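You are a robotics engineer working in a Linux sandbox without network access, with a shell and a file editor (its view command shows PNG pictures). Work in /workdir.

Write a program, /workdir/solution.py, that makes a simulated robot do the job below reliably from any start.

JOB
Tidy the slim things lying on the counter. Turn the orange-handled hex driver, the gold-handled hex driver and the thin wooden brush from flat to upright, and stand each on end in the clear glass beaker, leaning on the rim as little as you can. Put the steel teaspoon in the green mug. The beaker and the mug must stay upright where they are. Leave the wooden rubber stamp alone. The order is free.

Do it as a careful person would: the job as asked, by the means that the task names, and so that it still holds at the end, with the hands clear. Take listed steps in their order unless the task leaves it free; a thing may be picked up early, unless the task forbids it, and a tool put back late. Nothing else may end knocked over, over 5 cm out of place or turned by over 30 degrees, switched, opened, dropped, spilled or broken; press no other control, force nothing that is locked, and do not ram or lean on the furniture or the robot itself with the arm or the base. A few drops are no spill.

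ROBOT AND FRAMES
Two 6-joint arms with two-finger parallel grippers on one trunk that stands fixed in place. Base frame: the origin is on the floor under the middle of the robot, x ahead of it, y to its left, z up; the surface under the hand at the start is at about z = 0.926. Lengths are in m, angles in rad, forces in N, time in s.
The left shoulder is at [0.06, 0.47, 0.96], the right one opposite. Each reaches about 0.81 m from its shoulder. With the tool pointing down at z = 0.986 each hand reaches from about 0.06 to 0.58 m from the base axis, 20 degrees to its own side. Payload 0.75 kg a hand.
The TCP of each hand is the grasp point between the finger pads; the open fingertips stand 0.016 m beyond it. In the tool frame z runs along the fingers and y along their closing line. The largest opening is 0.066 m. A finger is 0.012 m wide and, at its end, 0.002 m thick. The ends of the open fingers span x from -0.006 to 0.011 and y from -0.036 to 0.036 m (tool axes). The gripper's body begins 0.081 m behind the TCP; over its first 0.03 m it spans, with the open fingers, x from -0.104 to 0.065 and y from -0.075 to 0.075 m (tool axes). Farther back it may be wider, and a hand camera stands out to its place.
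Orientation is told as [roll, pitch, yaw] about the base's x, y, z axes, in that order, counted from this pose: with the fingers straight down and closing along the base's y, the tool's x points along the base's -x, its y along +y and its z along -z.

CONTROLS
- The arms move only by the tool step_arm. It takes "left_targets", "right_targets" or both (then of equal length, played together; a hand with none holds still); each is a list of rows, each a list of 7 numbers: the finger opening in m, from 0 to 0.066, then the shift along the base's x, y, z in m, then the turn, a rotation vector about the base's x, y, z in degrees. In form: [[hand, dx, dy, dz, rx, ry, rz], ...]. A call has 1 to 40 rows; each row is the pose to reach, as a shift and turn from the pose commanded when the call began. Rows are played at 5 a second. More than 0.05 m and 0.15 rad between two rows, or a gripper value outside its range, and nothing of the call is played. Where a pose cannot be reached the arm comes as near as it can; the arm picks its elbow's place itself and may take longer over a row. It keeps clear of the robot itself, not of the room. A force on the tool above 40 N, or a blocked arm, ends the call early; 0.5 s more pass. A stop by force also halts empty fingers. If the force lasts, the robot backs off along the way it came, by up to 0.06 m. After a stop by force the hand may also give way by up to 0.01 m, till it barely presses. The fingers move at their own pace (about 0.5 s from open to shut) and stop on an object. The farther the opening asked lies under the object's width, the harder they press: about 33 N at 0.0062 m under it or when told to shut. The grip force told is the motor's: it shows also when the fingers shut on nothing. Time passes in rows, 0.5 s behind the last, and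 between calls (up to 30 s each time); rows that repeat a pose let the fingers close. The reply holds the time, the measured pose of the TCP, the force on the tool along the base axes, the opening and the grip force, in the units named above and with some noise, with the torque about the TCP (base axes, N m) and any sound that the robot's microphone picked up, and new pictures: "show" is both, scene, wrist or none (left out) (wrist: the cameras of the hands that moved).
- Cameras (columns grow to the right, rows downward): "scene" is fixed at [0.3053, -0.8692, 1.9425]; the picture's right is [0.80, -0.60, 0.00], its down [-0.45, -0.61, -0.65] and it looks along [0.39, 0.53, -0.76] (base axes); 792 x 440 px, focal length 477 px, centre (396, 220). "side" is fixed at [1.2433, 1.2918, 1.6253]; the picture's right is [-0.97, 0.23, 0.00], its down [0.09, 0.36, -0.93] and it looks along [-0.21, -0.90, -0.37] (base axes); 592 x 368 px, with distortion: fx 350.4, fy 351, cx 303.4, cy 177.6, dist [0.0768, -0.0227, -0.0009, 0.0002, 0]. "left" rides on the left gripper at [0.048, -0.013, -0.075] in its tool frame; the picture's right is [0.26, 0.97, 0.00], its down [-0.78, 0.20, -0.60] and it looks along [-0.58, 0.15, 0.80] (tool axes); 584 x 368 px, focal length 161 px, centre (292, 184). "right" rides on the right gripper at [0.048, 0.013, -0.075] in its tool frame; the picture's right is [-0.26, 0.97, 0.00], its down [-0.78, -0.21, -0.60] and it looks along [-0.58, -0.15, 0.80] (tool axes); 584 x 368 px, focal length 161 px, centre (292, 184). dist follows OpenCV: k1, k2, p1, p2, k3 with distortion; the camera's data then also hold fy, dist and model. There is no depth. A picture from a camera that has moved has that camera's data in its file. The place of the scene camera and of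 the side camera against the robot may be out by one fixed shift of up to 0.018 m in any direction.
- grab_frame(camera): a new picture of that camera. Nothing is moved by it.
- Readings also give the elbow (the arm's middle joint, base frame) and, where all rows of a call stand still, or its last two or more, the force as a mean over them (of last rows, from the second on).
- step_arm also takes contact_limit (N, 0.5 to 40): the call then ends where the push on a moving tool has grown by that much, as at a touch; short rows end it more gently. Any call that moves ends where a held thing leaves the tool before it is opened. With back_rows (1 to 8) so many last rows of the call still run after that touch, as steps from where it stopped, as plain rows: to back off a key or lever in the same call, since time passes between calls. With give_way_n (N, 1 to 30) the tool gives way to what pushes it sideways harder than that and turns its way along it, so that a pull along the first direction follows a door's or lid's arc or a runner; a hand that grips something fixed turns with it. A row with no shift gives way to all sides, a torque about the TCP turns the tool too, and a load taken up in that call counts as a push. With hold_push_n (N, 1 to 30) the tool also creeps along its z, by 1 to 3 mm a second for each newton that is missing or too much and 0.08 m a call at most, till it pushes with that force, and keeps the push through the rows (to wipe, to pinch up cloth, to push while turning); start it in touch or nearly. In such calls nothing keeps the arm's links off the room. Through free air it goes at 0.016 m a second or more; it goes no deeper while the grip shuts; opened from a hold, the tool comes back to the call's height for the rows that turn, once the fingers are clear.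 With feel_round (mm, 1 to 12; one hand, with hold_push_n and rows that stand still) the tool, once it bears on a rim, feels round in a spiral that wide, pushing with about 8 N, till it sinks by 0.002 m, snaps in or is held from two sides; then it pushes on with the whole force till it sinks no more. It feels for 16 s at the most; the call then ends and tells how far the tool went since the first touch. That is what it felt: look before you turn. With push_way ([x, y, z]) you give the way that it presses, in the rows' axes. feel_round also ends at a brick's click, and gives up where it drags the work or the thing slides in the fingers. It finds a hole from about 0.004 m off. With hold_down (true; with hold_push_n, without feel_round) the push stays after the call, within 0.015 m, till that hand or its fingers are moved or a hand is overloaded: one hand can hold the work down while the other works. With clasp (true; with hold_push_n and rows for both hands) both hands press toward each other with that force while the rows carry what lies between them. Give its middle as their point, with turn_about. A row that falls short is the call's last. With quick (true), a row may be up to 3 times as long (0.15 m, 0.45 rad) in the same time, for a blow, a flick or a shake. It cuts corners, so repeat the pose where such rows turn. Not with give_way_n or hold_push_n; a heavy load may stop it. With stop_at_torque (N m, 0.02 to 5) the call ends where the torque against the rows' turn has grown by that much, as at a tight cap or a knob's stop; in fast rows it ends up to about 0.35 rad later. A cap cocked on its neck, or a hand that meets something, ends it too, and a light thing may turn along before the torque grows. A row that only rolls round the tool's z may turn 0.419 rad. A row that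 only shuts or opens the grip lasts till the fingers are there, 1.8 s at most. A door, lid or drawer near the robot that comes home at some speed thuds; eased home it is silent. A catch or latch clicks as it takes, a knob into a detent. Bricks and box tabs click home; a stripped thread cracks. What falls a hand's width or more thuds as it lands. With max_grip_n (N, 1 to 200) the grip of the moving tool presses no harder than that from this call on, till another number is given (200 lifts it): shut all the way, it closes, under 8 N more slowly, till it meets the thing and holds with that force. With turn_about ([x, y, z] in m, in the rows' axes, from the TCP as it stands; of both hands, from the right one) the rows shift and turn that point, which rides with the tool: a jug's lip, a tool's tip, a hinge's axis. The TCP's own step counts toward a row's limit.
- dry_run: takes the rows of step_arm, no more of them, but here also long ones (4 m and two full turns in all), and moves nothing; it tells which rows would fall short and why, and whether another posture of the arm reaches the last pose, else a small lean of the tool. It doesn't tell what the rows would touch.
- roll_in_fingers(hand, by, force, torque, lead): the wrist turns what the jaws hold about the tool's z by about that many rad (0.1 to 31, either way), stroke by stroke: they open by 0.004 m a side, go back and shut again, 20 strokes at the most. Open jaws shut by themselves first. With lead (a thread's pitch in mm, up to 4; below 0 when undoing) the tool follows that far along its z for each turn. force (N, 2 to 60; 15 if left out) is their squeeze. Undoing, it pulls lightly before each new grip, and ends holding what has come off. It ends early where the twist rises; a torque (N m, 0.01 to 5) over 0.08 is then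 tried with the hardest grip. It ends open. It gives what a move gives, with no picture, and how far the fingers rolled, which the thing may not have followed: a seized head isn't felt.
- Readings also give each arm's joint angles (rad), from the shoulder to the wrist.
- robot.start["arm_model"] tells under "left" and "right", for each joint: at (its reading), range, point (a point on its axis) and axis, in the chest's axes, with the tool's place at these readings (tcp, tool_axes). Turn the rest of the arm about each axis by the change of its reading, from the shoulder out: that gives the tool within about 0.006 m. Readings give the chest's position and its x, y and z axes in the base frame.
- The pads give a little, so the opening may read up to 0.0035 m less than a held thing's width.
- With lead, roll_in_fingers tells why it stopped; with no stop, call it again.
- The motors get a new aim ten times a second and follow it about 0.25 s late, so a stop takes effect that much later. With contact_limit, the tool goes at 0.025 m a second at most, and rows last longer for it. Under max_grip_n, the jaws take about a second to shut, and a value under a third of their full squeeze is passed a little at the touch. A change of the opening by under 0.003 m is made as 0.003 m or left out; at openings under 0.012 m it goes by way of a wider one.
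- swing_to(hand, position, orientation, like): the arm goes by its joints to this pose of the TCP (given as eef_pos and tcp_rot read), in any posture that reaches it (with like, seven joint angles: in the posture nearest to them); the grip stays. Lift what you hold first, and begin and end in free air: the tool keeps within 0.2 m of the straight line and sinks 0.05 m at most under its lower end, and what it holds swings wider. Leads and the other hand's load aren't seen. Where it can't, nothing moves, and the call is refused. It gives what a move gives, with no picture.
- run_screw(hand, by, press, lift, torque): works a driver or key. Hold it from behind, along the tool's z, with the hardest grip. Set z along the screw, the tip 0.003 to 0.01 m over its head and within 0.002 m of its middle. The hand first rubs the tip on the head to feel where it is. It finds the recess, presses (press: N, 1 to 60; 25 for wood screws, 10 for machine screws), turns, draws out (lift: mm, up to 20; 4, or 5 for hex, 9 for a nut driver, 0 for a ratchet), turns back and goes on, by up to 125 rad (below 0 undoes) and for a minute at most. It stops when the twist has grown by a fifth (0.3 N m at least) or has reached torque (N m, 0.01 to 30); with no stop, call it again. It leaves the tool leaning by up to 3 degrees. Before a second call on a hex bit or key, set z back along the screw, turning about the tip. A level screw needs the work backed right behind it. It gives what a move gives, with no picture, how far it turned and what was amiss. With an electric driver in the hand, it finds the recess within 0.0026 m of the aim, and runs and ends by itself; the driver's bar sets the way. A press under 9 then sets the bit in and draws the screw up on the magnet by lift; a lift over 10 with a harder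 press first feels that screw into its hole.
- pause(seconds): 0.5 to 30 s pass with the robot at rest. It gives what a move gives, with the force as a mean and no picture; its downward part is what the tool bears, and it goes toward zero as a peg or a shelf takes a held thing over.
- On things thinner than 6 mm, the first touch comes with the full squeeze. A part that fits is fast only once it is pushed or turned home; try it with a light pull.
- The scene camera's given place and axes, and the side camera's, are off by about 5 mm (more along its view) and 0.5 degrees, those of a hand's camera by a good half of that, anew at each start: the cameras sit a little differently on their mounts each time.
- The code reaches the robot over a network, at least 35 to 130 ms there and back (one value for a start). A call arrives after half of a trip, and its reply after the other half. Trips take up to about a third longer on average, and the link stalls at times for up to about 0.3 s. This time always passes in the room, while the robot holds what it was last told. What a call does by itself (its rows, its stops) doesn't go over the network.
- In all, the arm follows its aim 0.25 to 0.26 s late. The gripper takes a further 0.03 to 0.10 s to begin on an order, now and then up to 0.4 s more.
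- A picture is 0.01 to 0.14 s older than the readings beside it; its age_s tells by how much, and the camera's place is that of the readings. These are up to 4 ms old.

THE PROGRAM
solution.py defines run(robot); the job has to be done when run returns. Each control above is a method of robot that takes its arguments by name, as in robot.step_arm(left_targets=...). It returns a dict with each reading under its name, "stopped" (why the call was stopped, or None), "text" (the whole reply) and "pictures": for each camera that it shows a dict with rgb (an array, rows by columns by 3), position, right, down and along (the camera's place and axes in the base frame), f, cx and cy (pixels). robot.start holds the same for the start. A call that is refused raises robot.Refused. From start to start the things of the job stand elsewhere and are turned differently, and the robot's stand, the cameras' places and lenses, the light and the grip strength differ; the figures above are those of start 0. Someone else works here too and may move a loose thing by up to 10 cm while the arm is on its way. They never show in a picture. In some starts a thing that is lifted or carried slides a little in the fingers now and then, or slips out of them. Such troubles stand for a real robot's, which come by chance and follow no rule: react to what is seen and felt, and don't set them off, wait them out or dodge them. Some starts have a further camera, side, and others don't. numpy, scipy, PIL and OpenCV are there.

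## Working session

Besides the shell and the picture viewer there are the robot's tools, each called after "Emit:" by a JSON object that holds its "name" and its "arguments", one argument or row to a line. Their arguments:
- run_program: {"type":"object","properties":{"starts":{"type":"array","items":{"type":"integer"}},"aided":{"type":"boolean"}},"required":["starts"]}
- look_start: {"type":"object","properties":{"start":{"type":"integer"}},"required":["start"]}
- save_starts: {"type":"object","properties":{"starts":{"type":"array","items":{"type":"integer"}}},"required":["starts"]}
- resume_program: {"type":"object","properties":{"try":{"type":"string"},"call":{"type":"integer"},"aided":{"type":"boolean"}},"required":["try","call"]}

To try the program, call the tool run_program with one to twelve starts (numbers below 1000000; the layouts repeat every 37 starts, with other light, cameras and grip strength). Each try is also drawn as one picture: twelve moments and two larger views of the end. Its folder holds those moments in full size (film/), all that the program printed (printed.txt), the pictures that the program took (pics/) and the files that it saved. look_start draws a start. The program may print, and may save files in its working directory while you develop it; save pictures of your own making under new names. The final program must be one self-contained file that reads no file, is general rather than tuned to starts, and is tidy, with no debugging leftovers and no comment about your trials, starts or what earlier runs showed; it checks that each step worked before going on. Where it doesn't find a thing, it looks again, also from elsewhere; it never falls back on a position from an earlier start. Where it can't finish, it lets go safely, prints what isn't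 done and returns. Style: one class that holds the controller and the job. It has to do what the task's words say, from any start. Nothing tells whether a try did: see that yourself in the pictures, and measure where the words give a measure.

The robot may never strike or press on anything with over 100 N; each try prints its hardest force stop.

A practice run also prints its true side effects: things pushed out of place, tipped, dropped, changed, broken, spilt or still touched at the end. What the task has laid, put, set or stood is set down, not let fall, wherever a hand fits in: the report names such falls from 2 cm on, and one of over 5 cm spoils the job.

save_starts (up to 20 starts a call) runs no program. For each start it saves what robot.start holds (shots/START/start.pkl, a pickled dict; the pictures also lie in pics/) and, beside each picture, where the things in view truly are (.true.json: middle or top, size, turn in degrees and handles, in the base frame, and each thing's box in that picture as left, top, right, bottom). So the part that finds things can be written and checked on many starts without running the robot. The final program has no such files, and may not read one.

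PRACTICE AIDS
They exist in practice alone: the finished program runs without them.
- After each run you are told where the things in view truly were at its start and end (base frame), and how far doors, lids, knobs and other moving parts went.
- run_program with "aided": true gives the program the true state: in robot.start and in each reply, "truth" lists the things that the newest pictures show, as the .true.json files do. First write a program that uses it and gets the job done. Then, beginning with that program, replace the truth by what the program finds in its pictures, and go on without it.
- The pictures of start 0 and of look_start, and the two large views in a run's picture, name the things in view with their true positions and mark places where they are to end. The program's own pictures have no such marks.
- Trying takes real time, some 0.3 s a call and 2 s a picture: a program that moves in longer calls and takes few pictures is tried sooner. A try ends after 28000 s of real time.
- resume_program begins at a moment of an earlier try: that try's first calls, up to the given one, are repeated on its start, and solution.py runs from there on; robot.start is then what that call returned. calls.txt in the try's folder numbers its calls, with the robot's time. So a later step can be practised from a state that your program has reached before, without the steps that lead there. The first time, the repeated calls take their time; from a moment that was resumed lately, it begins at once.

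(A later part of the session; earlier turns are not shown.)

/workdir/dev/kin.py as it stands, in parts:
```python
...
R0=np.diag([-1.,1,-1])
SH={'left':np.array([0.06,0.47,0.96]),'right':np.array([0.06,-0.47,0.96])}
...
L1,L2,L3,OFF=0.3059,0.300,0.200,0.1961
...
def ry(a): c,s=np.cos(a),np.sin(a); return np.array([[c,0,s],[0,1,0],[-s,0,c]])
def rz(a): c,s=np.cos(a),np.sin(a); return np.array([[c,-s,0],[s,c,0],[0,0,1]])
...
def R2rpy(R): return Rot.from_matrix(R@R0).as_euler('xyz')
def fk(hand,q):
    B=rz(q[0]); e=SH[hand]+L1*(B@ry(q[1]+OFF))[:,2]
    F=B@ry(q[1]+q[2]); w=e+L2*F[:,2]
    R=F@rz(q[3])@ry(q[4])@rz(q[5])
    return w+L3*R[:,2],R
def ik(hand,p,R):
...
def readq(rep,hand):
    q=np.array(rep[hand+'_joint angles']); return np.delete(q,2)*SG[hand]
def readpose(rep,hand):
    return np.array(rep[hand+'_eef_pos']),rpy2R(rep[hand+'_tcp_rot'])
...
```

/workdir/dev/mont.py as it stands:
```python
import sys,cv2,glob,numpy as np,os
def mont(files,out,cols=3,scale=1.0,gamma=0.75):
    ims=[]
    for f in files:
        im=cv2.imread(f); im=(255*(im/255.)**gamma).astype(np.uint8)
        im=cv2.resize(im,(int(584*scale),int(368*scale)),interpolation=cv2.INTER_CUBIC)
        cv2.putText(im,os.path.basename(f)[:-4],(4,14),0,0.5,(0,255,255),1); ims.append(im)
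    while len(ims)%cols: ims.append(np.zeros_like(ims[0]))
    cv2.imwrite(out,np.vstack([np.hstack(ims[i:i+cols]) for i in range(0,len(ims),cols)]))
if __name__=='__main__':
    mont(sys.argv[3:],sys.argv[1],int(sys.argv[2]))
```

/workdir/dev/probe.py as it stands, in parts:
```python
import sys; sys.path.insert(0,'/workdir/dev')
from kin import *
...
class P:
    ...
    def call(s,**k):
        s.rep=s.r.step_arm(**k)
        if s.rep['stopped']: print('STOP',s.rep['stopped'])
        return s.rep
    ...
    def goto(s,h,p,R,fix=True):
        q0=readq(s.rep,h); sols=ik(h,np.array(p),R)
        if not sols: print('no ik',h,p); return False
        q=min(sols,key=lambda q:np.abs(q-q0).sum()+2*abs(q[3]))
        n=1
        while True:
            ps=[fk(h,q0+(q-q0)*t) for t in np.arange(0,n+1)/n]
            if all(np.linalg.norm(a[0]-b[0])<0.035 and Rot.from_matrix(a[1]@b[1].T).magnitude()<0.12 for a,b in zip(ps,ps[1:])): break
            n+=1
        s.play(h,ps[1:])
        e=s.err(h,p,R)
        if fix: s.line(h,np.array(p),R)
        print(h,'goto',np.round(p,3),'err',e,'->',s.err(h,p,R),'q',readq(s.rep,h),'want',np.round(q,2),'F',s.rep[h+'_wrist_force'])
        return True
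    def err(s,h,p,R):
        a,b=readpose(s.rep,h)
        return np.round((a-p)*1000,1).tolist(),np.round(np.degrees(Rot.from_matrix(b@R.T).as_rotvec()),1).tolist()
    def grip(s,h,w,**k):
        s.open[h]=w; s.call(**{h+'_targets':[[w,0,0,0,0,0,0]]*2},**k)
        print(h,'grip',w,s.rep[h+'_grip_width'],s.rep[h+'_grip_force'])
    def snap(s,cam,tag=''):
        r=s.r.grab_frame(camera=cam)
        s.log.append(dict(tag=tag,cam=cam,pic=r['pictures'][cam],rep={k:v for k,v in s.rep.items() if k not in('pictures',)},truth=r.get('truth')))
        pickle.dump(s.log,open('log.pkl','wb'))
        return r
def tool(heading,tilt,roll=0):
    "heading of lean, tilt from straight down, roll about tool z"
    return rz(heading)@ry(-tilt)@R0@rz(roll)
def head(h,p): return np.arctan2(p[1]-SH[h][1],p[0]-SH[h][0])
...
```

```bash
cd /workdir; cat > solution.py <<'E'
import sys; sys.path.insert(0,'/workdir/dev')
from probe import *
def run(robot):
    s=P(robot); D=np.radians; h='left'
    cmd=[np.array([0.3,0.47,1.16]),R0.copy()]
    def go(p,R,hold=0,step=0.02,tag=''):
        rv=Rot.from_matrix(R@cmd[1].T).as_rotvec(); n=int(max(np.linalg.norm(p-cmd[0])/step,np.linalg.norm(rv)/0.1))+1
        rows=[[0.066,*((p-cmd[0])*t),*np.degrees(rv*t)] for t in list(np.arange(1,n+1)/n)+[1]*hold]
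        t0=s.rep['time']; s.call(left_targets=rows); cmd[0]=p.copy(); cmd[1]=R.copy(); rep(tag,len(rows),t0)
    def rep(tag,n=0,t0=0):
        qc=min(ik(h,*cmd),key=lambda q:abs(q[3]))
        print(tag,n,'dt %.1f'%(s.rep['time']-t0),*s.err(h,*cmd),'dq',np.round((readq(s.rep,h)-qc)*1000).astype(int).tolist(),'F',s.rep[h+'_wrist_force'])
    rep('start')
    for p0,R in ((np.array([0.55,0.1,1.12]),tool(-0.646,D(65))),(np.array([0.45,0.35,1.05]),tool(-0.3,D(10)))):
        go(p0,R,tag='goto')
        for k in range(2):
            t0=s.rep['time']; s.rep=robot.pause(seconds=1.0); rep('pause',0,t0)
        p=p0.copy()
        for ax,d in ((2,-0.002),(2,0.002),(1,0.002),(1,-0.002),(0,0.003),(0,-0.003)):
            for k in range(5):
                p[ax]+=d; go(p,R,tag='xyz'[ax]+'%+d'%(d*1000))
        go(p+[0,0,0.05],R,tag='up50'); go(p,R,tag='down50'); go(p+[0,0,0.05],R,hold=3,step=0.005,tag='up50 slow'); go(p,R,hold=3,step=0.005,tag='down50 slow')
E
```

```text
(no output)
```

Emit:
{"name": "run_program", "arguments": {
  "starts": [0],
  "aided": true
}}

```text
start 0: the program ran to its end; ended at 80 s after 74 calls; force stops 0; side effects: none; picture: runs/006_start0/film.png
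truly, at the start (base frame, m): hex driver middle [0.569, 0.173, 0.934], turned 116.0 degrees; lab beaker middle [0.531, 0.065, 0.973], turned 107.0 degrees; phone stand middle [1.922, -0.459, 0.936], turned 171.0 degrees; hex driver middle [0.559, 0.346, 0.934], turned 87.0 degrees; lacquer brush middle [0.488, -0.171, 0.931], turned -165.0 degrees; teaspoon middle [0.476, -0.318, 0.933], turned -44.0 degrees; mug middle [0.447, -0.069, 0.973], turned 177.0 degrees
truly, at the end (base frame, m): hex driver middle [0.569, 0.173, 0.934], turned 116.0 degrees; lab beaker middle [0.531, 0.065, 0.973], turned 107.0 degrees; phone stand middle [1.922, -0.459, 0.936], turned 171.0 degrees; hex driver middle [0.559, 0.346, 0.934], turned 87.0 degrees; lacquer brush middle [0.488, -0.171, 0.931], turned -165.0 degrees; teaspoon middle [0.476, -0.318, 0.933], turned -44.0 degrees; mug middle [0.447, -0.069, 0.973], turned 177.0 degrees; rubber stamp middle [0.7, 0.005, 0.965], turned -180.0 degrees
2] F [-4.1, 0.0, -6.9]
z+2 1 dt 0.8 [-1.5, -0.7, -14.7] [0.7, 1.8, -0.1] dq [-4, 21, 21, 3, -7, -2] F [-5.0, 0.6, -8.9]
z+2 1 dt 0.8 [-1.1, -0.7, -14.2] [0.7, 1.7, -0.1] dq [-4, 20, 18, 3, -7, -2] F [-4.2, 0.8, -9.8]
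y+2 1 dt 0.7 [-0.9, -1.4, -13.8] [0.7, 1.7, -0.2] dq [-5, 21, 16, 4, -7, -4] F [4.6, -3.2, -3.8]
y+2 1 dt 0.8 [-0.3, -2.0, -13.5] [0.7, 1.6, -0.2] dq [-7, 23, 14, 5, -6, -3] F [2.9, -2.2, -4.8]
y+2 1 dt 0.8 [0.4, -1.4, -13.5] [0.7, 1.6, -0.2] dq [-5, 25, 11, 5, -6, -1] F [7.8, -3.5, -1.7]
y+2 1 dt 0.8 [0.9, -1.5, -13.4] [0.7, 1.6, -0.2] dq [-5, 27, 9, 6, -5, -2] F [6.8, -3.8, -2.0]
y+2 1 dt 0.7 [1.5, -1.6, -13.2] [0.7, 1.6, -0.2] dq [-5, 28, 7, 5, -5, -2] F [11.2, -5.0, 0.2]
y-2 1 dt 0.8 [1.4, 0.4, -13.2] [0.7, 1.6, -0.2] dq [0, 26, 9, 4, -5, 3] F [10.9, -2.4, 0.4]
y-2 1 dt 0.8 [1.1, 1.5, -13.1] [0.7, 1.6, -0.1] dq [2, 24, 11, 3, -6, 6] F [8.2, -1.6, -1.2]
y-2 1 dt 0.7 [0.4, 0.7, -13.1] [0.6, 1.6, -0.1] dq [2, 22, 14, 2, -6, 4] F [6.2, -0.2, -1.6]
y-2 1 dt 0.8 [-0.3, 0.8, -12.8] [0.5, 1.5, -0.1] dq [2, 20, 16, 1, -7, 3] F [3.1, -0.4, -3.5]
y-2 1 dt 0.8 [-0.7, 1.1, -12.7] [0.5, 1.5, -0.1] dq [1, 19, 18, 0, -7, 3] F [-4.2, 1.9, -7.6]
x+3 1 dt 0.8 [-2.4, 0.2, -10.0] [0.5, 1.1, -0.1] dq [-1, 9, 21, 1, -7, 1] F [-9.2, 3.3, -8.5]
x+3 1 dt 0.7 [-3.4, -0.1, -5.8] [0.3, 0.7, -0.1] dq [-3, -1, 20, 1, -7, -1] F [-14.7, 4.8, -8.9]
x+3 1 dt 0.8 [-4.0, -0.9, -4.0] [0.2, 0.3, -0.1] dq [-6, -7, 22, 2, -7, -4] F [-16.6, 4.0, -7.7]
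x+3 1 dt 0.8 [-4.2, -0.6, -3.9] [0.3, 0.4, -0.1] dq [-6, -6, 22, 2, -6, -2] F [-15.4, 3.9, -8.4]
x+3 1 dt 0.7 [-3.9, -0.7, -4.9] [0.2, 0.5, -0.2] dq [-4, -4, 22, 2, -8, -3] F [-15.7, 3.4, -7.3]
x-3 1 dt 0.8 [-0.8, -0.7, -4.7] [0.2, 0.4, -0.2] dq [-2, 6, 8, 2, -3, -1] F [0.4, -0.5, 1.3]
x-3 1 dt 0.8 [1.2, -0.5, -6.4] [0.3, 0.7, -0.2] dq [-2, 16, 1, 2, 0, 1] F [9.9, -2.5, 5.8]
x-3 1 dt 0.8 [2.2, 0.1, -9.5] [0.5, 1.2, -0.1] dq [1, 25, -1, 1, 0, 4] F [14.5, -3.2, 5.5]
x-3 1 dt 0.7 [2.5, 0.6, -13.3] [0.7, 1.7, -0.1] dq [3, 31, 2, 1, 0, 5] F [17.9, -3.7, 6.0]
x-3 1 dt 0.8 [2.0, -0.4, -13.1] [0.7, 1.7, -0.1] dq [0, 31, 2, 0, 0, 1] F [18.7, -3.9, 5.6]
up50 3 dt 1.2 [0.2, -0.1, -17.1] [0.7, 1.9, -0.1] dq [0, 18, 32, 0, -14, 1] F [-2.2, 1.9, -8.0]
down50 3 dt 1.2 [1.7, -1.0, -11.6] [0.6, 1.5, -0.1] dq [-2, 29, 1, 2, 0, 0] F [17.2, -4.1, 5.8]
up50 slow 14 dt 3.3 [0.5, -0.6, -12.9] [0.6, 1.4, -0.1] dq [-2, 17, 20, 2, -8, 0] F [-6.9, 2.0, -9.2]
down50 slow 14 dt 3.4 [2.1, -1.2, -10.3] [0.5, 1.3, -0.0] dq [-2, 27, -1, 2, 0, 0] F [14.0, -3.5, 5.1]
```

```bash
cd /workdir; cat $(ls -d runs/* | tail -1)/printed.txt | head -42
```

```text
start 0 dt 0.0 [0.0, -0.5, -1.9] [0.1, 0.4, -0.0] dq [-3, 3, 5, 2, 0, -2] F [1.0, 0.0, 0.8]
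goto 23 dt 5.2 [-1.1, 3.1, -10.0] [1.0, 1.0, 0.5] dq [1, 2, 17, 20, 7, -18] F [-14.3, 11.2, -4.4]
pause 0 dt 1.6 [-0.5, 2.4, -9.5] [0.8, 0.9, 0.4] dq [1, 4, 14, 18, 5, -18] F [-13.1, 9.8, -3.9]
pause 0 dt 1.5 [-0.4, 2.1, -9.0] [0.8, 0.8, 0.4] dq [-1, 4, 12, 18, 5, -18] F [-10.6, 8.5, -3.2]
z-2 1 dt 0.8 [-0.2, 1.8, -6.7] [0.7, 0.6, 0.4] dq [-1, 5, 7, 20, 6, -18] F [-7.5, 5.9, 0.8]
z-2 1 dt 0.8 [0.6, 1.3, -3.7] [0.4, 0.3, 0.4] dq [-1, 4, 1, 20, 6, -20] F [1.1, -1.3, 6.3]
z-2 1 dt 0.7 [0.9, 1.0, -2.0] [0.3, 0.2, 0.4] dq [-1, 3, -2, 21, 3, -20] F [1.7, -1.6, 7.4]
z-2 1 dt 0.8 [1.2, 0.7, -1.1] [0.3, 0.2, 0.4] dq [-1, 3, -5, 21, 6, -20] F [2.0, -1.6, 7.6]
z-2 1 dt 0.8 [0.7, 1.0, -3.2] [0.3, 0.2, 0.4] dq [-1, 3, 2, 23, 4, -22] F [3.1, -2.5, 7.5]
z+2 1 dt 0.7 [0.6, 0.8, -5.5] [0.3, 0.2, 0.4] dq [-1, 3, 7, 21, -5, -20] F [-5.0, 4.5, 0.2]
z+2 1 dt 0.8 [0.1, 1.3, -8.6] [0.5, 0.5, 0.3] dq [-1, 6, 12, 21, -5, -20] F [-9.0, 7.7, -3.6]
z+2 1 dt 0.8 [-0.1, 1.3, -10.4] [0.7, 0.6, 0.4] dq [-1, 7, 15, 20, -4, -18] F [-13.9, 12.3, -6.8]
z+2 1 dt 0.8 [-0.1, 0.7, -10.8] [0.7, 0.7, 0.3] dq [-1, 8, 16, 18, -4, -16] F [-14.1, 10.0, -6.5]
z+2 1 dt 0.7 [-0.3, 0.7, -11.5] [0.8, 0.8, 0.3] dq [-1, 9, 15, 16, -5, -16] F [-14.4, 10.6, -6.6]
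y+2 1 dt 0.8 [-0.4, -1.6, -11.3] [0.7, 0.7, 0.0] dq [-5, 13, 9, 23, -3, -22] F [-2.9, -0.6, -0.2]
y+2 1 dt 0.8 [0.0, -3.0, -11.4] [0.7, 0.7, -0.0] dq [-6, 17, 3, 18, -1, -16] F [2.8, -4.2, 3.5]
y+2 1 dt 0.7 [0.3, -3.4, -14.8] [0.9, 1.1, 0.0] dq [-6, 21, 4, 21, 0, -21] F [9.6, -8.7, 6.0]
y+2 1 dt 0.8 [0.8, -4.0, -16.9] [1.1, 1.2, 0.0] dq [-7, 25, 5, 23, 0, -22] F [10.7, -9.3, 6.4]
y+2 1 dt 0.8 [1.4, -4.7, -17.6] [1.1, 1.3, -0.0] dq [-7, 29, 0, 24, 0, -22] F [11.4, -9.6, 4.3]
y-2 1 dt 0.8 [1.4, -2.5, -17.7] [1.1, 1.3, -0.0] dq [-3, 23, 8, 13, -2, -10] F [6.9, -5.5, 2.1]
y-2 1 dt 0.7 [2.0, 0.4, -17.9] [1.2, 1.2, 0.2] dq [1, 19, 13, 14, -4, -12] F [1.8, 0.0, -0.1]
y-2 1 dt 0.8 [1.8, 1.1, -16.2] [1.0, 1.2, 0.3] dq [3, 15, 16, 13, -3, -9] F [-10.1, 8.7, -6.2]
y-2 1 dt 0.8 [0.6, 1.6, -15.5] [1.1, 1.1, 0.3] dq [1, 11, 20, 14, -5, -11] F [-10.3, 9.6, -7.7]
y-2 1 dt 0.8 [-0.1, 1.9, -13.0] [0.9, 0.9, 0.4] dq [-1, 9, 19, 16, -3, -14] F [-11.4, 11.3, -7.0]
x+3 1 dt 0.7 [-2.1, 0.3, -8.5] [0.6, 0.6, 0.2] dq [-5, 2, 17, 20, -4, -19] F [-16.1, 12.0, -7.2]
x+3 1 dt 0.8 [-3.6, -0.8, -9.7] [0.6, 0.6, -0.0] dq [-7, 1, 23, 21, -6, -19] F [-17.0, 11.0, -7.2]
x+3 1 dt 0.8 [-3.6, -1.6, -9.8] [0.6, 0.7, -0.1] dq [-7, 0, 21, 25, -7, -24] F [-16.3, 10.9, -5.9]
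x+3 1 dt 0.7 [-3.7, -0.6, -9.3] [0.6, 0.6, 0.1] dq [-6, -1, 25, 21, -7, -20] F [-16.4, 12.0, -5.7]
x+3 1 dt 0.8 [-3.8, -1.3, -9.5] [0.6, 0.6, -0.0] dq [-8, -1, 22, 24, -6, -22] F [-15.6, 10.4, -6.2]
x-3 1 dt 0.8 [-0.6, -1.3, -9.4] [0.6, 0.6, -0.0] dq [-4, 10, 8, 14, -2, -13] F [0.5, -0.5, 2.2]
x-3 1 dt 0.7 [2.5, -0.9, -11.3] [0.8, 0.8, 0.3] dq [0, 18, 0, 18, 2, -16] F [9.3, -4.8, 6.1]
x-3 1 dt 0.8 [3.8, -0.9, -17.5] [1.1, 1.2, 0.3] dq [2, 27, 2, 14, 1, -11] F [12.8, -7.5, 5.1]
x-3 1 dt 0.8 [4.1, -1.9, -23.4] [1.5, 1.7, 0.3] dq [1, 35, 3, 17, 1, -14] F [16.2, -10.8, 4.6]
x-3 1 dt 0.8 [5.7, -2.0, -27.3] [1.7, 2.0, 0.3] dq [1, 44, 0, 13, 2, -11] F [18.8, -11.9, 4.3]
up50 3 dt 1.1 [4.5, -3.3, -32.7] [2.0, 2.3, 0.1] dq [-2, 36, 24, 10, -8, -8] F [-0.9, 1.5, -9.9]
down50 3 dt 1.2 [3.2, -2.3, -23.4] [1.5, 1.8, 0.1] dq [-2, 33, 5, 20, 4, -18] F [15.6, -12.6, 4.6]
up50 slow 14 dt 3.4 [4.2, -3.5, -26.3] [1.6, 1.9, 0.2] dq [-2, 33, 13, 14, -3, -10] F [-3.8, 4.4, -9.0]
down50 slow 14 dt 3.3 [2.9, -2.7, -19.6] [1.2, 1.4, 0.1] dq [-2, 32, 0, 16, 4, -16] F [11.1, -9.0, 4.5]
goto 14 dt 3.6 [2.1, -3.9, -11.3] [0.4, 0.9, -0.3] dq [-9, 24, 6, 3, -12, -4] F [12.1, -4.8, 2.6]
pause 0 dt 1.6 [1.0, -3.4, -11.2] [0.5, 1.1, -0.1] dq [-9, 24, 6, 3, -9, -7] F [8.7, -4.3, 0.6]
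pause 0 dt 1.6 [1.0, -2.8, -11.2] [0.5, 1.1, -0.1] dq [-7, 24, 8, 3, -9, -5] F [7.7, -3.0, 0.8]
z-2 1 dt 0.7 [1.0, -2.3, -9.4] [0.6, 1.2, -0.2] dq [-7, 23, 2, 3, -2, -4] F [13.1, -5.2, 6.4]
```

```bash
cd /workdir; sed -i 's/^L1,L2,L3,OFF=.*/L1,L2,L3,OFF=0.30585,0.300,0.19974,0.19595/' dev/kin.py; cat > solution.py <<'E'
import sys; sys.path.insert(0,'/workdir/dev')
from probe import *
def run(robot):
    D=np.radians; rng=np.random.default_rng(2); log=[]
    cmd={}; qc={}
    for h in SH:
        p=np.array([0.4,SH[h][1],1.2]); R=tool(0,D(35))
        rep=robot.swing_to(hand=h,position=list(p),orientation=list(R2rpy(R))); qc[h]=min(ik(h,p,R),key=lambda q:abs(q[3]))
        print(h,np.round((readq(rep,h)-qc[h])*1000))
    body=np.array([[0,0,0.016],[-0.11,0,-0.09],[0.065,0,-0.08],[0,0.075,-0.08],[0,-0.075,-0.08],[0,0,-0.23]])
    for it in range(70):
        tg={}
        for h,sg in (('left',1),('right',-1)):
            while True:
                if it%3==0: q=np.array([-sg*rng.uniform(-0.3,0.35),rng.uniform(-0.6,1.1),rng.uniform(0.5,2.1),rng.uniform(-1.3,1.3),rng.uniform(0.3,2.0),rng.uniform(-2.,2.)])
                else: q=qc[h]+rng.choice([-1,1],6)*rng.uniform(0.05,0.1,6)*(1 if it%3==1 else 0.8)
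                if q[4]<0.25 or q[2]<0.45 or q[4]>2.1 or q[1]>1.15: continue
                if all((lambda a:(body@a[1].T+a[0])[:,2].min())(fk(h,qc[h]+(q-qc[h])*t))>1.06 for t in np.linspace(0,1,12)) and fk(h,q)[0][2]<1.3 and fk(h,q)[0][0]>0.3 and abs(fk(h,q)[0][1])>0.2: break
            tg[h]=q
        n=1
        while True:
            ps={h:[fk(h,qc[h]+(tg[h]-qc[h])*t) for t in np.arange(0,n+1)/n] for h in SH}
            lim=0.04 if it%3==0 else 0.012
            if all(np.linalg.norm(a[0]-b[0])<lim and Rot.from_matrix(a[1]@b[1].T).magnitude()<0.14 for h in SH for a,b in zip(ps[h],ps[h][1:])): break
            n+=1
        if n>39: continue
        rows={h+'_targets':[[0.066,*(p-ps[h][0][0]),*np.degrees(Rot.from_matrix(R@ps[h][0][1].T).as_rotvec())] for p,R in ps[h][1:]+ps[h][-1:]] for h in SH}
        prev=rep; rep=robot.step_arm(**rows)
        if rep['stopped'] or 'short' in rep['text']: print(it,rep['text'])
        for h in SH:
            log.append(dict(h=h,it=it,qc=tg[h],qc0=qc[h],q0=readq(prev,h),q=readq(rep,h),pose=readpose(rep,h),F=rep[h+'_wrist_force'],T=rep[h+'_ft_torque'])); qc[h]=tg[h]
    pickle.dump(log,open('fr.pkl','wb'))
E
```

```text
(no output)
```

Emit:
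{"name": "run_program", "arguments": {
  "starts": [0,1,9],
  "aided": true
}}

```text
start 0: the program ran to its end; ended at 198 s after 72 calls; force stops 0; side effects: none; picture: runs/007_start0/film.png
truly, at the start (base frame, m): hex driver middle [0.569, 0.173, 0.934], turned 116.0 degrees; lab beaker middle [0.531, 0.065, 0.973], turned 107.0 degrees; phone stand middle [1.922, -0.459, 0.936], turned 171.0 degrees; hex driver middle [0.559, 0.346, 0.934], turned 87.0 degrees; lacquer brush middle [0.488, -0.171, 0.931], turned -165.0 degrees; teaspoon middle [0.476, -0.318, 0.933], turned -44.0 degrees; mug middle [0.447, -0.069, 0.973], turned 177.0 degrees
truly, at the end (base frame, m): hex driver middle [0.569, 0.173, 0.934], turned 116.0 degrees; lab beaker middle [0.531, 0.065, 0.973], turned 107.0 degrees; phone stand middle [1.922, -0.459, 0.936], turned 171.0 degrees; hex driver middle [0.559, 0.346, 0.934], turned 87.0 degrees; lacquer brush middle [0.488, -0.171, 0.931], turned -165.0 degrees; teaspoon middle [0.476, -0.318, 0.933], turned -44.0 degrees; mug middle [0.447, -0.069, 0.973], turned 177.0 degrees
left [-0. 27. -3. -3. 15.  3.]
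right [ 0. 27. -3.  2. 11. -2.]

start 1: the program ran to its end; ended at 200 s after 72 calls; force stops 0; side effects: none; picture: runs/007_start1/film.png
truly, at the start (base frame, m): hex driver middle [0.455, 0.2, 0.934], turned 84.0 degrees; lab beaker middle [0.511, 0.083, 0.973], turned 15.0 degrees; phone stand middle [1.913, -0.278, 0.936], turned -170.0 degrees; hex driver middle [0.499, 0.301, 0.934], turned 49.0 degrees; lacquer brush middle [0.473, -0.177, 0.931], turned -167.0 degrees; teaspoon middle [0.532, -0.298, 0.933], turned -93.0 degrees; mug middle [0.487, -0.058, 0.973], turned -8.0 degrees
truly, at the end (base frame, m): hex driver middle [0.455, 0.2, 0.934], turned 84.0 degrees; lab beaker middle [0.511, 0.083, 0.973], turned 15.0 degrees; phone stand middle [1.913, -0.278, 0.936], turned -170.0 degrees; hex driver middle [0.499, 0.301, 0.934], turned 49.0 degrees; lacquer brush middle [0.473, -0.177, 0.931], turned -167.0 degrees; teaspoon middle [0.532, -0.298, 0.933], turned -93.0 degrees; mug middle [0.487, -0.058, 0.973], turned -8.0 degrees
truly, parts that move: counter cabinet first top drawer slides from 0 (shut) to 380 (open) mm: 0 at the start, 0 to 0 on the way, 0 at the end
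left [-0. 23. -3.  5. 13.  3.]
right [-2. 27. -3.  2. 13. -5.]

start 9: the program ran to its end; ended at 202 s after 72 calls; force stops 0; side effects: none; picture: runs/007_start9/film.png
truly, at the start (base frame, m): hex driver middle [0.46, 0.146, 0.934], turned 72.0 degrees; lab beaker middle [0.523, 0.047, 0.973], turned 48.0 degrees; phone stand middle [1.825, -0.387, 0.936], turned -79.0 degrees; hex driver middle [0.469, 0.274, 0.934], turned 46.0 degrees; lacquer brush middle [0.584, -0.294, 0.931], turned -97.0 degrees; teaspoon middle [0.486, -0.342, 0.933], turned 49.0 degrees; mug middle [0.466, -0.164, 0.973], turned -134.0 degrees
truly, at the end (base frame, m): hex driver middle [0.46, 0.146, 0.934], turned 72.0 degrees; lab beaker middle [0.523, 0.047, 0.973], turned 48.0 degrees; phone stand middle [1.825, -0.387, 0.936], turned -79.0 degrees; hex driver middle [0.469, 0.274, 0.934], turned 46.0 degrees; lacquer brush middle [0.584, -0.294, 0.931], turned -97.0 degrees; teaspoon middle [0.486, -0.342, 0.933], turned 49.0 degrees; mug middle [0.466, -0.164, 0.973], turned -134.0 degrees
left [-0. 25.  0.  3.  8.  2.]
right [ 2. 27. -5.  5.  9. -2.]
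```

```bash
cd /workdir; cat > dev/fr.py <<'E'
import sys; sys.path.insert(0,'/workdir/dev')
from kin import *
import pickle
def grav(q):
    a1=q[1]+OFF; a2=q[1]+q[2]; B=rz(0); F=ry(a2); G=F@rz(q[3]); z=(G@ry(q[4]))[:,2]
    t=z[0]
    return np.array([np.sin(a1),np.sin(a2),t,np.cross(z,[0,0,-1])@F[:,2],np.cross(z,[0,0,-1])@G[:,1]])
for st in (0,1,9):
    L=pickle.load(open(f'runs/007_start{st}/fr.pkl','rb'))
    for h in SH:
        l=[x for x in L if x['h']==h and x['it']%3]
        G=np.array([grav(x['qc']) for x in l]); d=np.array([x['q']-x['qc'] for x in l]); sg=np.sign([x['qc']-x['qc0'] for x in l])
        s=f'{st} {h[0]} '
        for j,cols in ((0,[]),(1,[0,1,2]),(2,[1,2]),(3,[3]),(4,[4]),(5,[])):
            s+=f'\n   q{j}'
            for v in (1,-1):
                m=sg[:,j]==v; A=np.c_[np.ones(m.sum()),G[m][:,cols]]; c=np.linalg.lstsq(A,d[m,j],rcond=None)[0]
                s+=f' {v:+d}: {np.round(c*1000,1).tolist()} ±{np.std(A@c-d[m,j])*1000:.1f}'
        if h=='left' or st==0: print(s)
    e=np.array([fk(x['h'],x['q'])[0]-x['pose'][0] for x in L]); print('fk err',e.mean(0).round(5),e.std(0).round(5))
    for k in range(3):
        l=[x for x in L if x['it']%3==k]; print(k,np.round(np.std([x['q']-x['qc'] for x in l],0)*1000,1))
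E
python3 dev/fr.py
```

```text
0 l 
   q0 +1: [-2.0] ±2.1 -1: [3.0] ±1.7
   q1 +1: [-17.6, 9.4, 17.6, 2.5] ±2.6 -1: [4.7, 25.8, 25.2, 2.6] ±1.9
   q2 +1: [4.7, -6.9, 4.6] ±4.7 -1: [0.9, 15.3, -3.1] ±4.4
   q3 +1: [-2.9, 5.0] ±6.7 -1: [1.8, 6.2] ±3.5
   q4 +1: [-2.4, 2.3] ±3.3 -1: [3.4, 4.2] ±3.7
   q5 +1: [-0.4] ±6.6 -1: [4.1] ±5.9
0 r 
   q0 +1: [-1.7] ±2.5 -1: [2.3] ±1.1
   q1 +1: [-6.3, 9.2, 4.5, 1.5] ±3.0 -1: [17.7, 27.7, 12.5, 3.8] ±3.5
   q2 +1: [-10.9, 8.7, 1.3] ±4.4 -1: [1.5, 10.8, 0.5] ±5.2
   q3 +1: [-2.8, 7.1] ±4.6 -1: [2.7, 9.4] ±2.9
   q4 +1: [-2.3, 2.0] ±4.4 -1: [5.0, 5.6] ±3.5
   q5 +1: [-4.4] ±4.0 -1: [1.8] ±5.0
fk err [-7.e-05 -1.e-05 -6.e-05] [0.00022 0.0003  0.00035]
0 [ 4.2 14.9 10.6  7.4  7.1  6.5]
1 [ 3.  19.   7.8  6.   5.8  5.7]
2 [ 2.9 16.8  8.8  7.   5.3  7. ]
1 l 
   q0 +1: [-2.4] ±1.9 -1: [1.1] ±1.8
   q1 +1: [40.1, 8.6, -39.1, -0.4] ±2.1 -1: [-12.2, 26.1, 40.4, 2.2] ±2.1
   q2 +1: [30.3, -32.3, 2.1] ±3.7 -1: [13.5, -0.5, 2.2] ±4.9
   q3 +1: [-0.6, 3.0] ±5.2 -1: [2.4, 6.3] ±5.1
   q4 +1: [-3.0, 2.4] ±3.6 -1: [7.2, -2.2] ±4.0
   q5 +1: [-2.9] ±5.9 -1: [4.0] ±4.6
fk err [-4.e-05 -1.e-05 -4.e-05] [0.00021 0.00032 0.00038]
0 [ 4.  12.8  9.6  7.4  6.2  6.6]
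1 [ 3.  18.5  7.9  6.2  6.   6.8]
2 [ 3.5 15.5  8.3  5.6  5.1  5.8]
9 l 
   q0 +1: [-1.9] ±1.5 -1: [2.3] ±1.6
   q1 +1: [-14.6, 10.5, 14.7, 0.0] ±2.0 -1: [17.8, 21.5, 9.0, 5.4] ±2.8
   q2 +1: [5.4, -6.5, 3.9] ±4.7 -1: [1.0, 10.5, 5.3] ±4.4
   q3 +1: [-1.6, 7.0] ±5.4 -1: [3.4, 8.3] ±3.9
   q4 +1: [-4.1, 4.2] ±3.8 -1: [4.6, 1.3] ±3.3
   q5 +1: [-4.7] ±5.9 -1: [5.2] ±3.7
fk err [-4.e-05  3.e-05 -2.e-05] [0.00019 0.0003  0.00036]
0 [ 3.2 14.8 10.2  7.4  6.5  7. ]
1 [ 3.2 18.5  7.9  6.   5.1  5.8]
2 [ 3.2 16.7  8.2  6.5  4.7  6. ]
```

```bash
cd /workdir; cat > dev/mot.py <<'E'
import sys; sys.path.insert(0,'/workdir/dev')
from probe import *
D=np.radians
CAL={'left':(D([0.1,0.9,-0.3,0.3,3.9,2.7]),np.array([7.8,-2.4,7.5])/1e3),'right':(D([0,-0.3,-0.2,-0.8,-0.9,0.4]),np.array([-3.5,2.3,-7.1])/1e3)}
def band(q):
    s=np.sin(q[1]+OFF)
    return np.array([-2,-1.5+9.5*s,-1,-2,-2,-3])/1e3,np.array([2,31+26*s,14,3,7,3])/1e3
class M(P):
    def __init__(s,robot):
        P.__init__(s,robot); s.qc={}; s.qd={}
        for h in SH:
            p=np.array([0.35,SH[h][1],1.2]); R=tool(0,D(35)); s.rep=robot.swing_to(hand=h,position=list(p),orientation=list(R2rpy(R))); s.qc[h]=min(ik(h,p,R),key=lambda q:abs(q[3]))
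    def true(s,h):
        p,R=fk(h,readq(s.rep,h)+CAL[h][0]); return p+CAL[h][1],R
    def solve(s,h,p,R,near):
        so=ik(h,p-CAL[h][1],R)
        assert so,('no ik',p)
        return min(so,key=lambda q:np.abs(q-near).sum())-CAL[h][0]
    def follow(s,h,Q,hold=1,**k):
        prev=readq(s.rep,h); c=s.qc[h].copy(); C=[]
        off=prev-c
        for q in Q:
            lo,hi=band(q); d=q-prev
            off=np.where(d>5e-4,np.minimum(lo,off) if len(Q)<3 else lo,np.where(d<-5e-4,np.maximum(hi,off) if len(Q)<3 else hi,off)); C.append(q-off); prev=q
        C+=C[-1:]*hold
        out=[]; last=s.qc[h]
        for c in C:
            a,b=fk(h,last),fk(h,c); n=int(max(np.linalg.norm(a[0]-b[0])/0.047,Rot.from_matrix(a[1]@b[1].T).magnitude()/0.14))+1
            out+=[last+(c-last)*t for t in np.arange(1,n+1)/n]; last=c
        for i in range(0,len(out),40):
            p0,R_=fk(h,s.qc[h]); ch=out[i:i+40]
            s.call(**{h+'_targets':[[s.open[h],*(p-p0),*np.degrees(Rot.from_matrix(R@R_.T).as_rotvec())] for p,R in (fk(h,c) for c in ch)]},**k); s.qc[h]=ch[-1]
    def terr(s,h,p,R):
        a,b=s.true(h); return np.round((a-p)*1000,1).tolist(),np.round(np.degrees(Rot.from_matrix(b@R.T).as_rotvec()),1).tolist()
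    def lin(s,h,p,R=None,step=0.008,fix=1,tag='',**k):
        p0,R_=s.true(h); R=R_ if R is None else R; rv=Rot.from_matrix(R@R_.T).as_rotvec(); n=int(max(np.linalg.norm(p-p0)/step,np.linalg.norm(rv)/0.08))+1
        q=readq(s.rep,h); Q=[]
        for t in np.arange(1,n+1)/n: q=s.solve(h,p0+(p-p0)*t,Rot.from_rotvec(rv*t).as_matrix()@R_,q); Q.append(q)
        s.follow(h,Q,**k); e=[s.terr(h,p,R)]
        for i in range(fix): s.follow(h,[q]); e.append(s.terr(h,p,R))
        print('lin',tag,*e,'F',s.rep[h+'_wrist_force'])
    def jmove(s,h,p,R,near=None,fix=1):
        q0=readq(s.rep,h); q=s.solve(h,p,R,q0 if near is None else near); n=int(np.abs(q-q0).max()/0.08)+2
        s.follow(h,[q0+(q-q0)*t for t in np.arange(1,n+1)/n]); e=[s.terr(h,p,R)]
        for i in range(fix): s.follow(h,[q]); e.append(s.terr(h,p,R))
        print('jmove',*e,np.round(readq(s.rep,h),2))
    def see(s,cam,name,tag=''):
        r=s.snap(cam,tag); T=[t for t in r['truth'] if t['name']==name]; print(tag,[(t['centre'],t['size'],t['yaw'],t['tilt'],t['foot_top_z']) for t in T]); return T
def graspR(foot,alpha,side):
    "tool z makes angle alpha with the foot direction; side=+1: camera toward the foot"
    z=np.cos(alpha)*foot+np.sin(alpha)*np.array([0,0,-1.]); x=side*(foot-(foot@z)*z); x/=np.linalg.norm(x)
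    return np.c_[x,np.cross(z,x),z]
E
cat > solution.py <<'E'
import sys; sys.path.insert(0,'/workdir/dev')
from mot import *
def run(robot):
    s=M(robot); h='left'; Z=np.array([0,0,1.])
    s.jmove('right',np.array([0.47,-0.17,1.2]),tool(0.75,D(25)))
    bk=np.array([0.5316,0.063,0.926])
    for C,yaw,spot in (((0.559,0.346,0.934),87,(0.012,-0.012)),((0.569,0.173,0.934),116,(-0.012,0.014))):
        a=rz(D(yaw))[:,1]; B=np.array(C)-0.0825*a; S=0.122
        R=graspR(-a,D(62),-1); G=B+S*a
        tcp=G-0.009*R[:,2]+0.001*Z
        s.open[h]=0.03
        s.jmove(h,tcp+0.13*Z-0.03*R[:,2],R); s.lin(h,tcp+0.03*Z,R,step=0.02); s.see(h,'hex driver','pre')
        for dz in (0.008,0.004,0.002,0.0,-0.002):
            s.lin(h,tcp+dz*Z,R,fix=0,tag='dz %.3f'%dz)
        s.see(h,'hex driver','down')
        s.grip(h,0.0); s.see(h,'hex driver','shut')
        p,R1=s.true(h); inB=R1.T@(B-p); ina=R1.T@a
        s.lin(h,p+0.16*Z-0.04*R[:,2],R); print(s.rep[h+'_grip_width']); s.see(h,'hex driver','lifted'); p,R1=s.true(h); print('expect',p+R1@(inB+0.0825*ina),R1@ina)
        foot=bk+[spot[0],spot[1],0]
        hd=head(h,foot)+D(15)
        Rp=tool(hd,D(62),np.pi); Rp=Rot.align_vectors([Z],[Rp@ina])[0].as_matrix()@Rp
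        s.jmove(h,foot+0.115*Z-Rp@inB,Rp,near=np.array([0,0,0,0,1,0])); s.see(h,'hex driver','above'); s.see('right','hex driver','above'); p,R1=s.true(h); print('expect',p+R1@(inB+0.0825*ina),R1@ina)
        s.lin(h,foot+0.02*Z-Rp@inB,Rp); s.see('right','hex driver','in')
        for dz in (0.012,0.008,0.005,0.003,0.001):
            s.lin(h,foot+dz*Z-Rp@inB,Rp,fix=0,tag='dz %.3f'%dz); s.see('right','hex driver','in')
        s.grip(h,0.02); s.see('right','hex driver','released')
        p,R1=s.true(h); s.lin(h,p-0.06*R1[:,2]+0.03*Z,R1); s.see('right','hex driver','away')
        s.jmove(h,np.array([0.42,0.3,1.15]),tool(-0.3,D(30)),near=np.array([0,0,0,0,1,0]),fix=0)
    s.rep=robot.pause(seconds=20); s.see('right','hex driver','later')
E
```

```text
(no output)
```

Emit:
{"name": "run_program", "arguments": {
  "starts": [0],
  "aided": true
}}

```text
start 0: the program crashed; ended at 75 s after 56 calls; force stops 0; side effects: beaker is still touched; picture: runs/008_start0/film.png
truly, at the start (base frame, m): hex driver middle [0.569, 0.173, 0.934], turned 116.0 degrees; lab beaker middle [0.531, 0.065, 0.973], turned 107.0 degrees; phone stand middle [1.922, -0.459, 0.936], turned 171.0 degrees; hex driver middle [0.559, 0.346, 0.934], turned 87.0 degrees; lacquer brush middle [0.488, -0.171, 0.931], turned -165.0 degrees; teaspoon middle [0.476, -0.318, 0.933], turned -44.0 degrees; mug middle [0.447, -0.069, 0.973], turned 177.0 degrees
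truly, at the end (base frame, m): hex driver middle [0.569, 0.173, 0.934], turned 116.0 degrees; lab beaker middle [0.541, 0.05, 0.973], turned 110.0 degrees; phone stand middle [1.922, -0.459, 0.936], turned 171.0 degrees; hex driver middle [0.551, 0.037, 1.013], turned -110.0 degrees; lacquer brush middle [0.488, -0.171, 0.931], turned -165.0 degrees; teaspoon middle [0.476, -0.318, 0.933], turned -44.0 degrees; mug middle [0.447, -0.069, 0.973], turned 177.0 degrees; rubber stamp middle [0.7, 0.005, 0.965], turned -180.0 degrees
096])]
left grip 0.02 0.0205 0.0
released [([0.569, 0.173, 0.934], [0.019, 0.165, 0.016], 116.0, 0, [0.926, 0.942]), ([0.55, 0.039, 1.013], [0.019, 0.165, 0.016], -110.0, 90, [0.93, 1.095])]
lin  ([0.1, -0.5, -1.9], [0.0, 0.3, -0.1]) ([0.1, 0.4, 0.5], [0.2, -0.2, 0.1]) F [13.6, -14.8, 2.2]
away [([0.569, 0.173, 0.934], [0.019, 0.165, 0.016], 116.0, 0, [0.926, 0.942]), ([0.55, 0.038, 1.012], [0.019, 0.165, 0.016], -110.0, 90, [0.93, 1.095])]
jmove ([-0.5, -0.3, -0.9], [0.2, 0.3, -0.0]) [-0.5  -0.22  1.62  0.1   1.16 -0.25]
jmove ([-0.6, 0.2, -2.9], [0.2, 0.3, -0.1]) ([0.3, -0.6, 1.4], [-0.2, -0.1, 0.1]) [-0.78  0.67  0.49  0.46  1.7  -1.14]
lin  ([-0.7, -0.7, -1.3], [-0.3, 0.1, -0.2]) ([0.7, 1.2, -1.8], [0.1, -0.0, 0.0]) F [-12.0, 11.7, -2.9]
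pre [([0.569, 0.173, 0.934], [0.019, 0.165, 0.016], 116.0, 0, [0.926, 0.942]), ([0.55, 0.038, 1.012], [0.019, 0.165, 0.016], -110.0, 90, [0.93, 1.095])]
lin dz 0.008 ([2.5, -1.9, 11.2], [-1.3, -1.5, 0.3]) F [11.2, -10.1, 17.7]
lin dz 0.004 ([2.3, -2.0, 14.2], [-1.6, -1.6, 0.6]) F [-0.5, 1.7, 19.0]
lin dz 0.002 ([1.9, -2.1, 16.8], [-1.8, -1.6, 0.9]) F [0.2, -0.8, 14.9]
lin dz 0.000 ([3.2, -3.1, 18.4], [-2.2, -2.1, 0.7]) F [1.1, -1.5, 16.3]
lin dz -0.002 ([3.2, -2.5, 20.5], [-2.2, -2.2, 0.9]) F [2.3, -1.8, 18.5]
down [([0.569, 0.173, 0.934], [0.019, 0.165, 0.016], 116.0, 0, [0.926, 0.942]), ([0.551, 0.037, 1.013], [0.019, 0.165, 0.016], -110.0, 90, [0.93, 1.095])]
left grip 0.0 0.0 22.6
shut [([0.569, 0.173, 0.934], [0.019, 0.165, 0.016], 116.0, 0, [0.926, 0.942]), ([0.551, 0.037, 1.013], [0.019, 0.165, 0.016], -110.0, 90, [0.93, 1.095])]
Traceback (most recent call last):
  File "solution.py", line 18, in run
    s.lin(h,p+0.16*Z-0.04*R[:,2],R); print(s.rep[h+'_grip_width']); s.see(h,'hex driver','lifted'); p,R1=s.true(h); print('expect',p+R1@(inB+0.0825*ina),R1@ina)
    ~~~~~^^^^^^^^^^^^^^^^^^^^^^^^^^
  File "/workdir/dev/mot.py", line 38, in lin
    for t in np.arange(1,n+1)/n: q=s.solve(h,p0+(p-p0)*t,Rot.from_rotvec(rv*t).as_matrix()@R_,q); Q.append(q)
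                                   ~~~~~~~^^^^^^^^^^^^^^^^^^^^^^^^^^^^^^^^^^^^^^^^^^^^^^^^^^^^^^
  File "/workdir/dev/mot.py", line 17, in solve
    assert so,('no ik',p)
           ^^
AssertionError: ('no ik', array([0.51892893, 0.14481299, 1.11749724]))
```

```bash
cd /workdir; cat $(ls -d runs/* | tail -1)/printed.txt | sed 's/\[0.019, 0.165, 0.016\], //g' | head -40 | cut -c1-200
```

```text
jmove ([-0.8, -0.6, 1.0], [0.1, -0.1, -0.0]) ([-0.4, -0.3, -0.0], [0.1, -0.1, 0.0]) [ 0.6   0.5   0.39  0.08  1.85 -0.13]
jmove ([1.0, -0.2, -1.4], [0.1, 0.2, 0.1]) ([1.1, -1.9, 0.3], [-0.4, -0.1, -0.2]) [-0.32 -0.02  1.55  0.13  1.06 -0.34]
lin  ([0.6, -1.4, 0.8], [-0.1, 0.0, -0.1]) ([-0.5, 0.9, -0.7], [0.3, 0.0, 0.4]) F [17.2, -5.6, 1.2]
pre [([0.569, 0.173, 0.934], 116.0, 0, [0.926, 0.942]), ([0.559, 0.346, 0.934], 87.0, 0, [0.926, 0.942])]
lin dz 0.008 ([1.0, 0.8, 0.7], [0.2, 0.0, 0.3]) F [3.5, -1.5, 7.0]
lin dz 0.004 ([0.8, 0.3, 0.9], [-0.1, -0.3, -0.2]) F [2.3, -2.0, 12.3]
lin dz 0.002 ([0.6, 0.1, 2.3], [0.0, -0.4, -0.2]) F [1.7, -0.8, 16.3]
lin dz 0.000 ([0.8, -0.0, 4.4], [-0.0, -0.5, -0.2]) F [-6.4, -0.4, 16.0]
lin dz -0.002 ([0.7, 0.2, 5.5], [-0.1, -0.7, 0.4]) F [-10.0, 3.2, 21.1]
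down [([0.569, 0.173, 0.934], 116.0, 0, [0.926, 0.942]), ([0.559, 0.346, 0.934], 87.0, 0, [0.926, 0.942])]
left grip 0.0 0.0025 32.9
shut [([0.569, 0.173, 0.934], 116.0, 0, [0.926, 0.942]), ([0.562, 0.355, 0.935], 89.0, 4, [0.925, 0.944])]
lin  ([-2.0, -5.7, -2.0], [0.0, -0.0, -0.8]) ([-0.6, -0.8, -0.2], [-0.1, 0.4, -0.3]) F [-13.8, 3.9, -11.9]
0.0025
lifted [([0.569, 0.173, 0.934], 116.0, 0, [0.926, 0.942]), ([0.541, 0.355, 1.127], 88.0, 5, [1.117, 1.138])]
expect [0.53914353 0.34526948 1.12810876] [-0.99707747  0.07227026  0.02476964]
jmove ([0.2, -0.5, -3.4], [-0.1, 0.3, -0.0]) ([1.3, 0.1, 0.1], [0.6, -0.3, -0.1]) [-0.84  0.34  1.12  0.52  0.65  2.49]
above [([0.569, 0.173, 0.934], 116.0, 0, [0.926, 0.942]), ([0.544, 0.048, 1.123], -111.0, 94, [1.04, 1.206])]
above [([0.569, 0.173, 0.934], 116.0, 0, [0.926, 0.942]), ([0.544, 0.048, 1.123], -111.0, 94, [1.04, 1.206])]
expect [0.54517093 0.05150409 1.12368656] [-0.00540444 -0.01022807  0.99993309]
lin  ([0.4, -0.3, -2.5], [-0.1, -0.1, 0.2]) ([-1.6, -0.5, -4.4], [0.6, 0.3, -0.4]) F [1.5, -1.0, -7.8]
in [([0.569, 0.173, 0.934], 116.0, 0, [0.926, 0.942]), ([0.542, 0.046, 1.023], -111.0, 94, [0.94, 1.107])]
lin dz 0.012 ([3.3, 1.4, -1.3], [0.1, 0.0, -0.1]) F [1.8, -2.9, 6.0]
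in [([0.569, 0.173, 0.934], 116.0, 0, [0.926, 0.942]), ([0.546, 0.047, 1.019], -111.0, 94, [0.936, 1.102])]
lin dz 0.008 ([0.4, 0.9, -3.3], [-0.2, 0.2, 0.2]) F [14.4, -16.9, -1.1]
in [([0.569, 0.173, 0.934], 116.0, 0, [0.926, 0.942]), ([0.544, 0.047, 1.013], -111.0, 94, [0.93, 1.096])]
lin dz 0.005 ([-1.3, -1.4, -0.8], [0.3, 0.1, -0.2]) F [-10.8, 15.3, -2.1]
in [([0.569, 0.173, 0.934], 116.0, 0, [0.926, 0.942]), ([0.543, 0.045, 1.013], -111.0, 94, [0.93, 1.096])]
lin dz 0.003 ([0.1, -1.3, 1.8], [-0.2, -0.2, -0.4]) F [1.7, -4.0, 5.5]
in [([0.569, 0.173, 0.934], 116.0, 0, [0.926, 0.942]), ([0.544, 0.045, 1.013], -111.0, 95, [0.93, 1.096])]
lin dz 0.001 ([0.6, -0.4, 3.2], [-0.5, -0.6, 0.2]) F [5.3, -9.5, 10.0]
in [([0.569, 0.173, 0.934], 116.0, 0, [0.926, 0.942]), ([0.544, 0.045, 1.013], -111.0, 95, [0.93, 1.096])]
left grip 0.02 0.0205 0.0
released [([0.569, 0.173, 0.934], 116.0, 0, [0.926, 0.942]), ([0.55, 0.039, 1.013], -110.0, 90, [0.93, 1.095])]
lin  ([0.1, -0.5, -1.9], [0.0, 0.3, -0.1]) ([0.1, 0.4, 0.5], [0.2, -0.2, 0.1]) F [13.6, -14.8, 2.2]
away [([0.569, 0.173, 0.934], 116.0, 0, [0.926, 0.942]), ([0.55, 0.038, 1.012], -110.0, 90, [0.93, 1.095])]
jmove ([-0.5, -0.3, -0.9], [0.2, 0.3, -0.0]) [-0.5  -0.22  1.62  0.1   1.16 -0.25]
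jmove ([-0.6, 0.2, -2.9], [0.2, 0.3, -0.1]) ([0.3, -0.6, 1.4], [-0.2, -0.1, 0.1]) [-0.78  0.67  0.49  0.46  1.7  -1.14]
lin  ([-0.7, -0.7, -1.3], [-0.3, 0.1, -0.2]) ([0.7, 1.2, -1.8], [0.1, -0.0, 0.0]) F [-12.0, 11.7, -2.9]
pre [([0.569, 0.173, 0.934], 116.0, 0, [0.926, 0.942]), ([0.55, 0.038, 1.012], -110.0, 90, [0.93, 1.095])]
```

```bash
cd /workdir; ls runs/008_start0/pics/*.png | grep -v 000_ | xargs -n1 basename | tr '\n' ' '; F=($(ls runs/008_start0/pics/*.png | grep -v 000_)); python3 dev/mont.py dev/a.png 3 ${F[0]} ${F[1]} ${F[2]} ${F[3]} ${F[4]} ${F[5]} ${F[11]} ${F[13]} ${F[15]}
```

```text
011_left.png 018_left.png 020_left.png 024_left.png 028_left.png 029_right.png 033_right.png 035_right.png 037_right.png 039_right.png 041_right.png 044_right.png 046_right.png 050_right.png 058_left.png 065_left.png 067_left.png 
```

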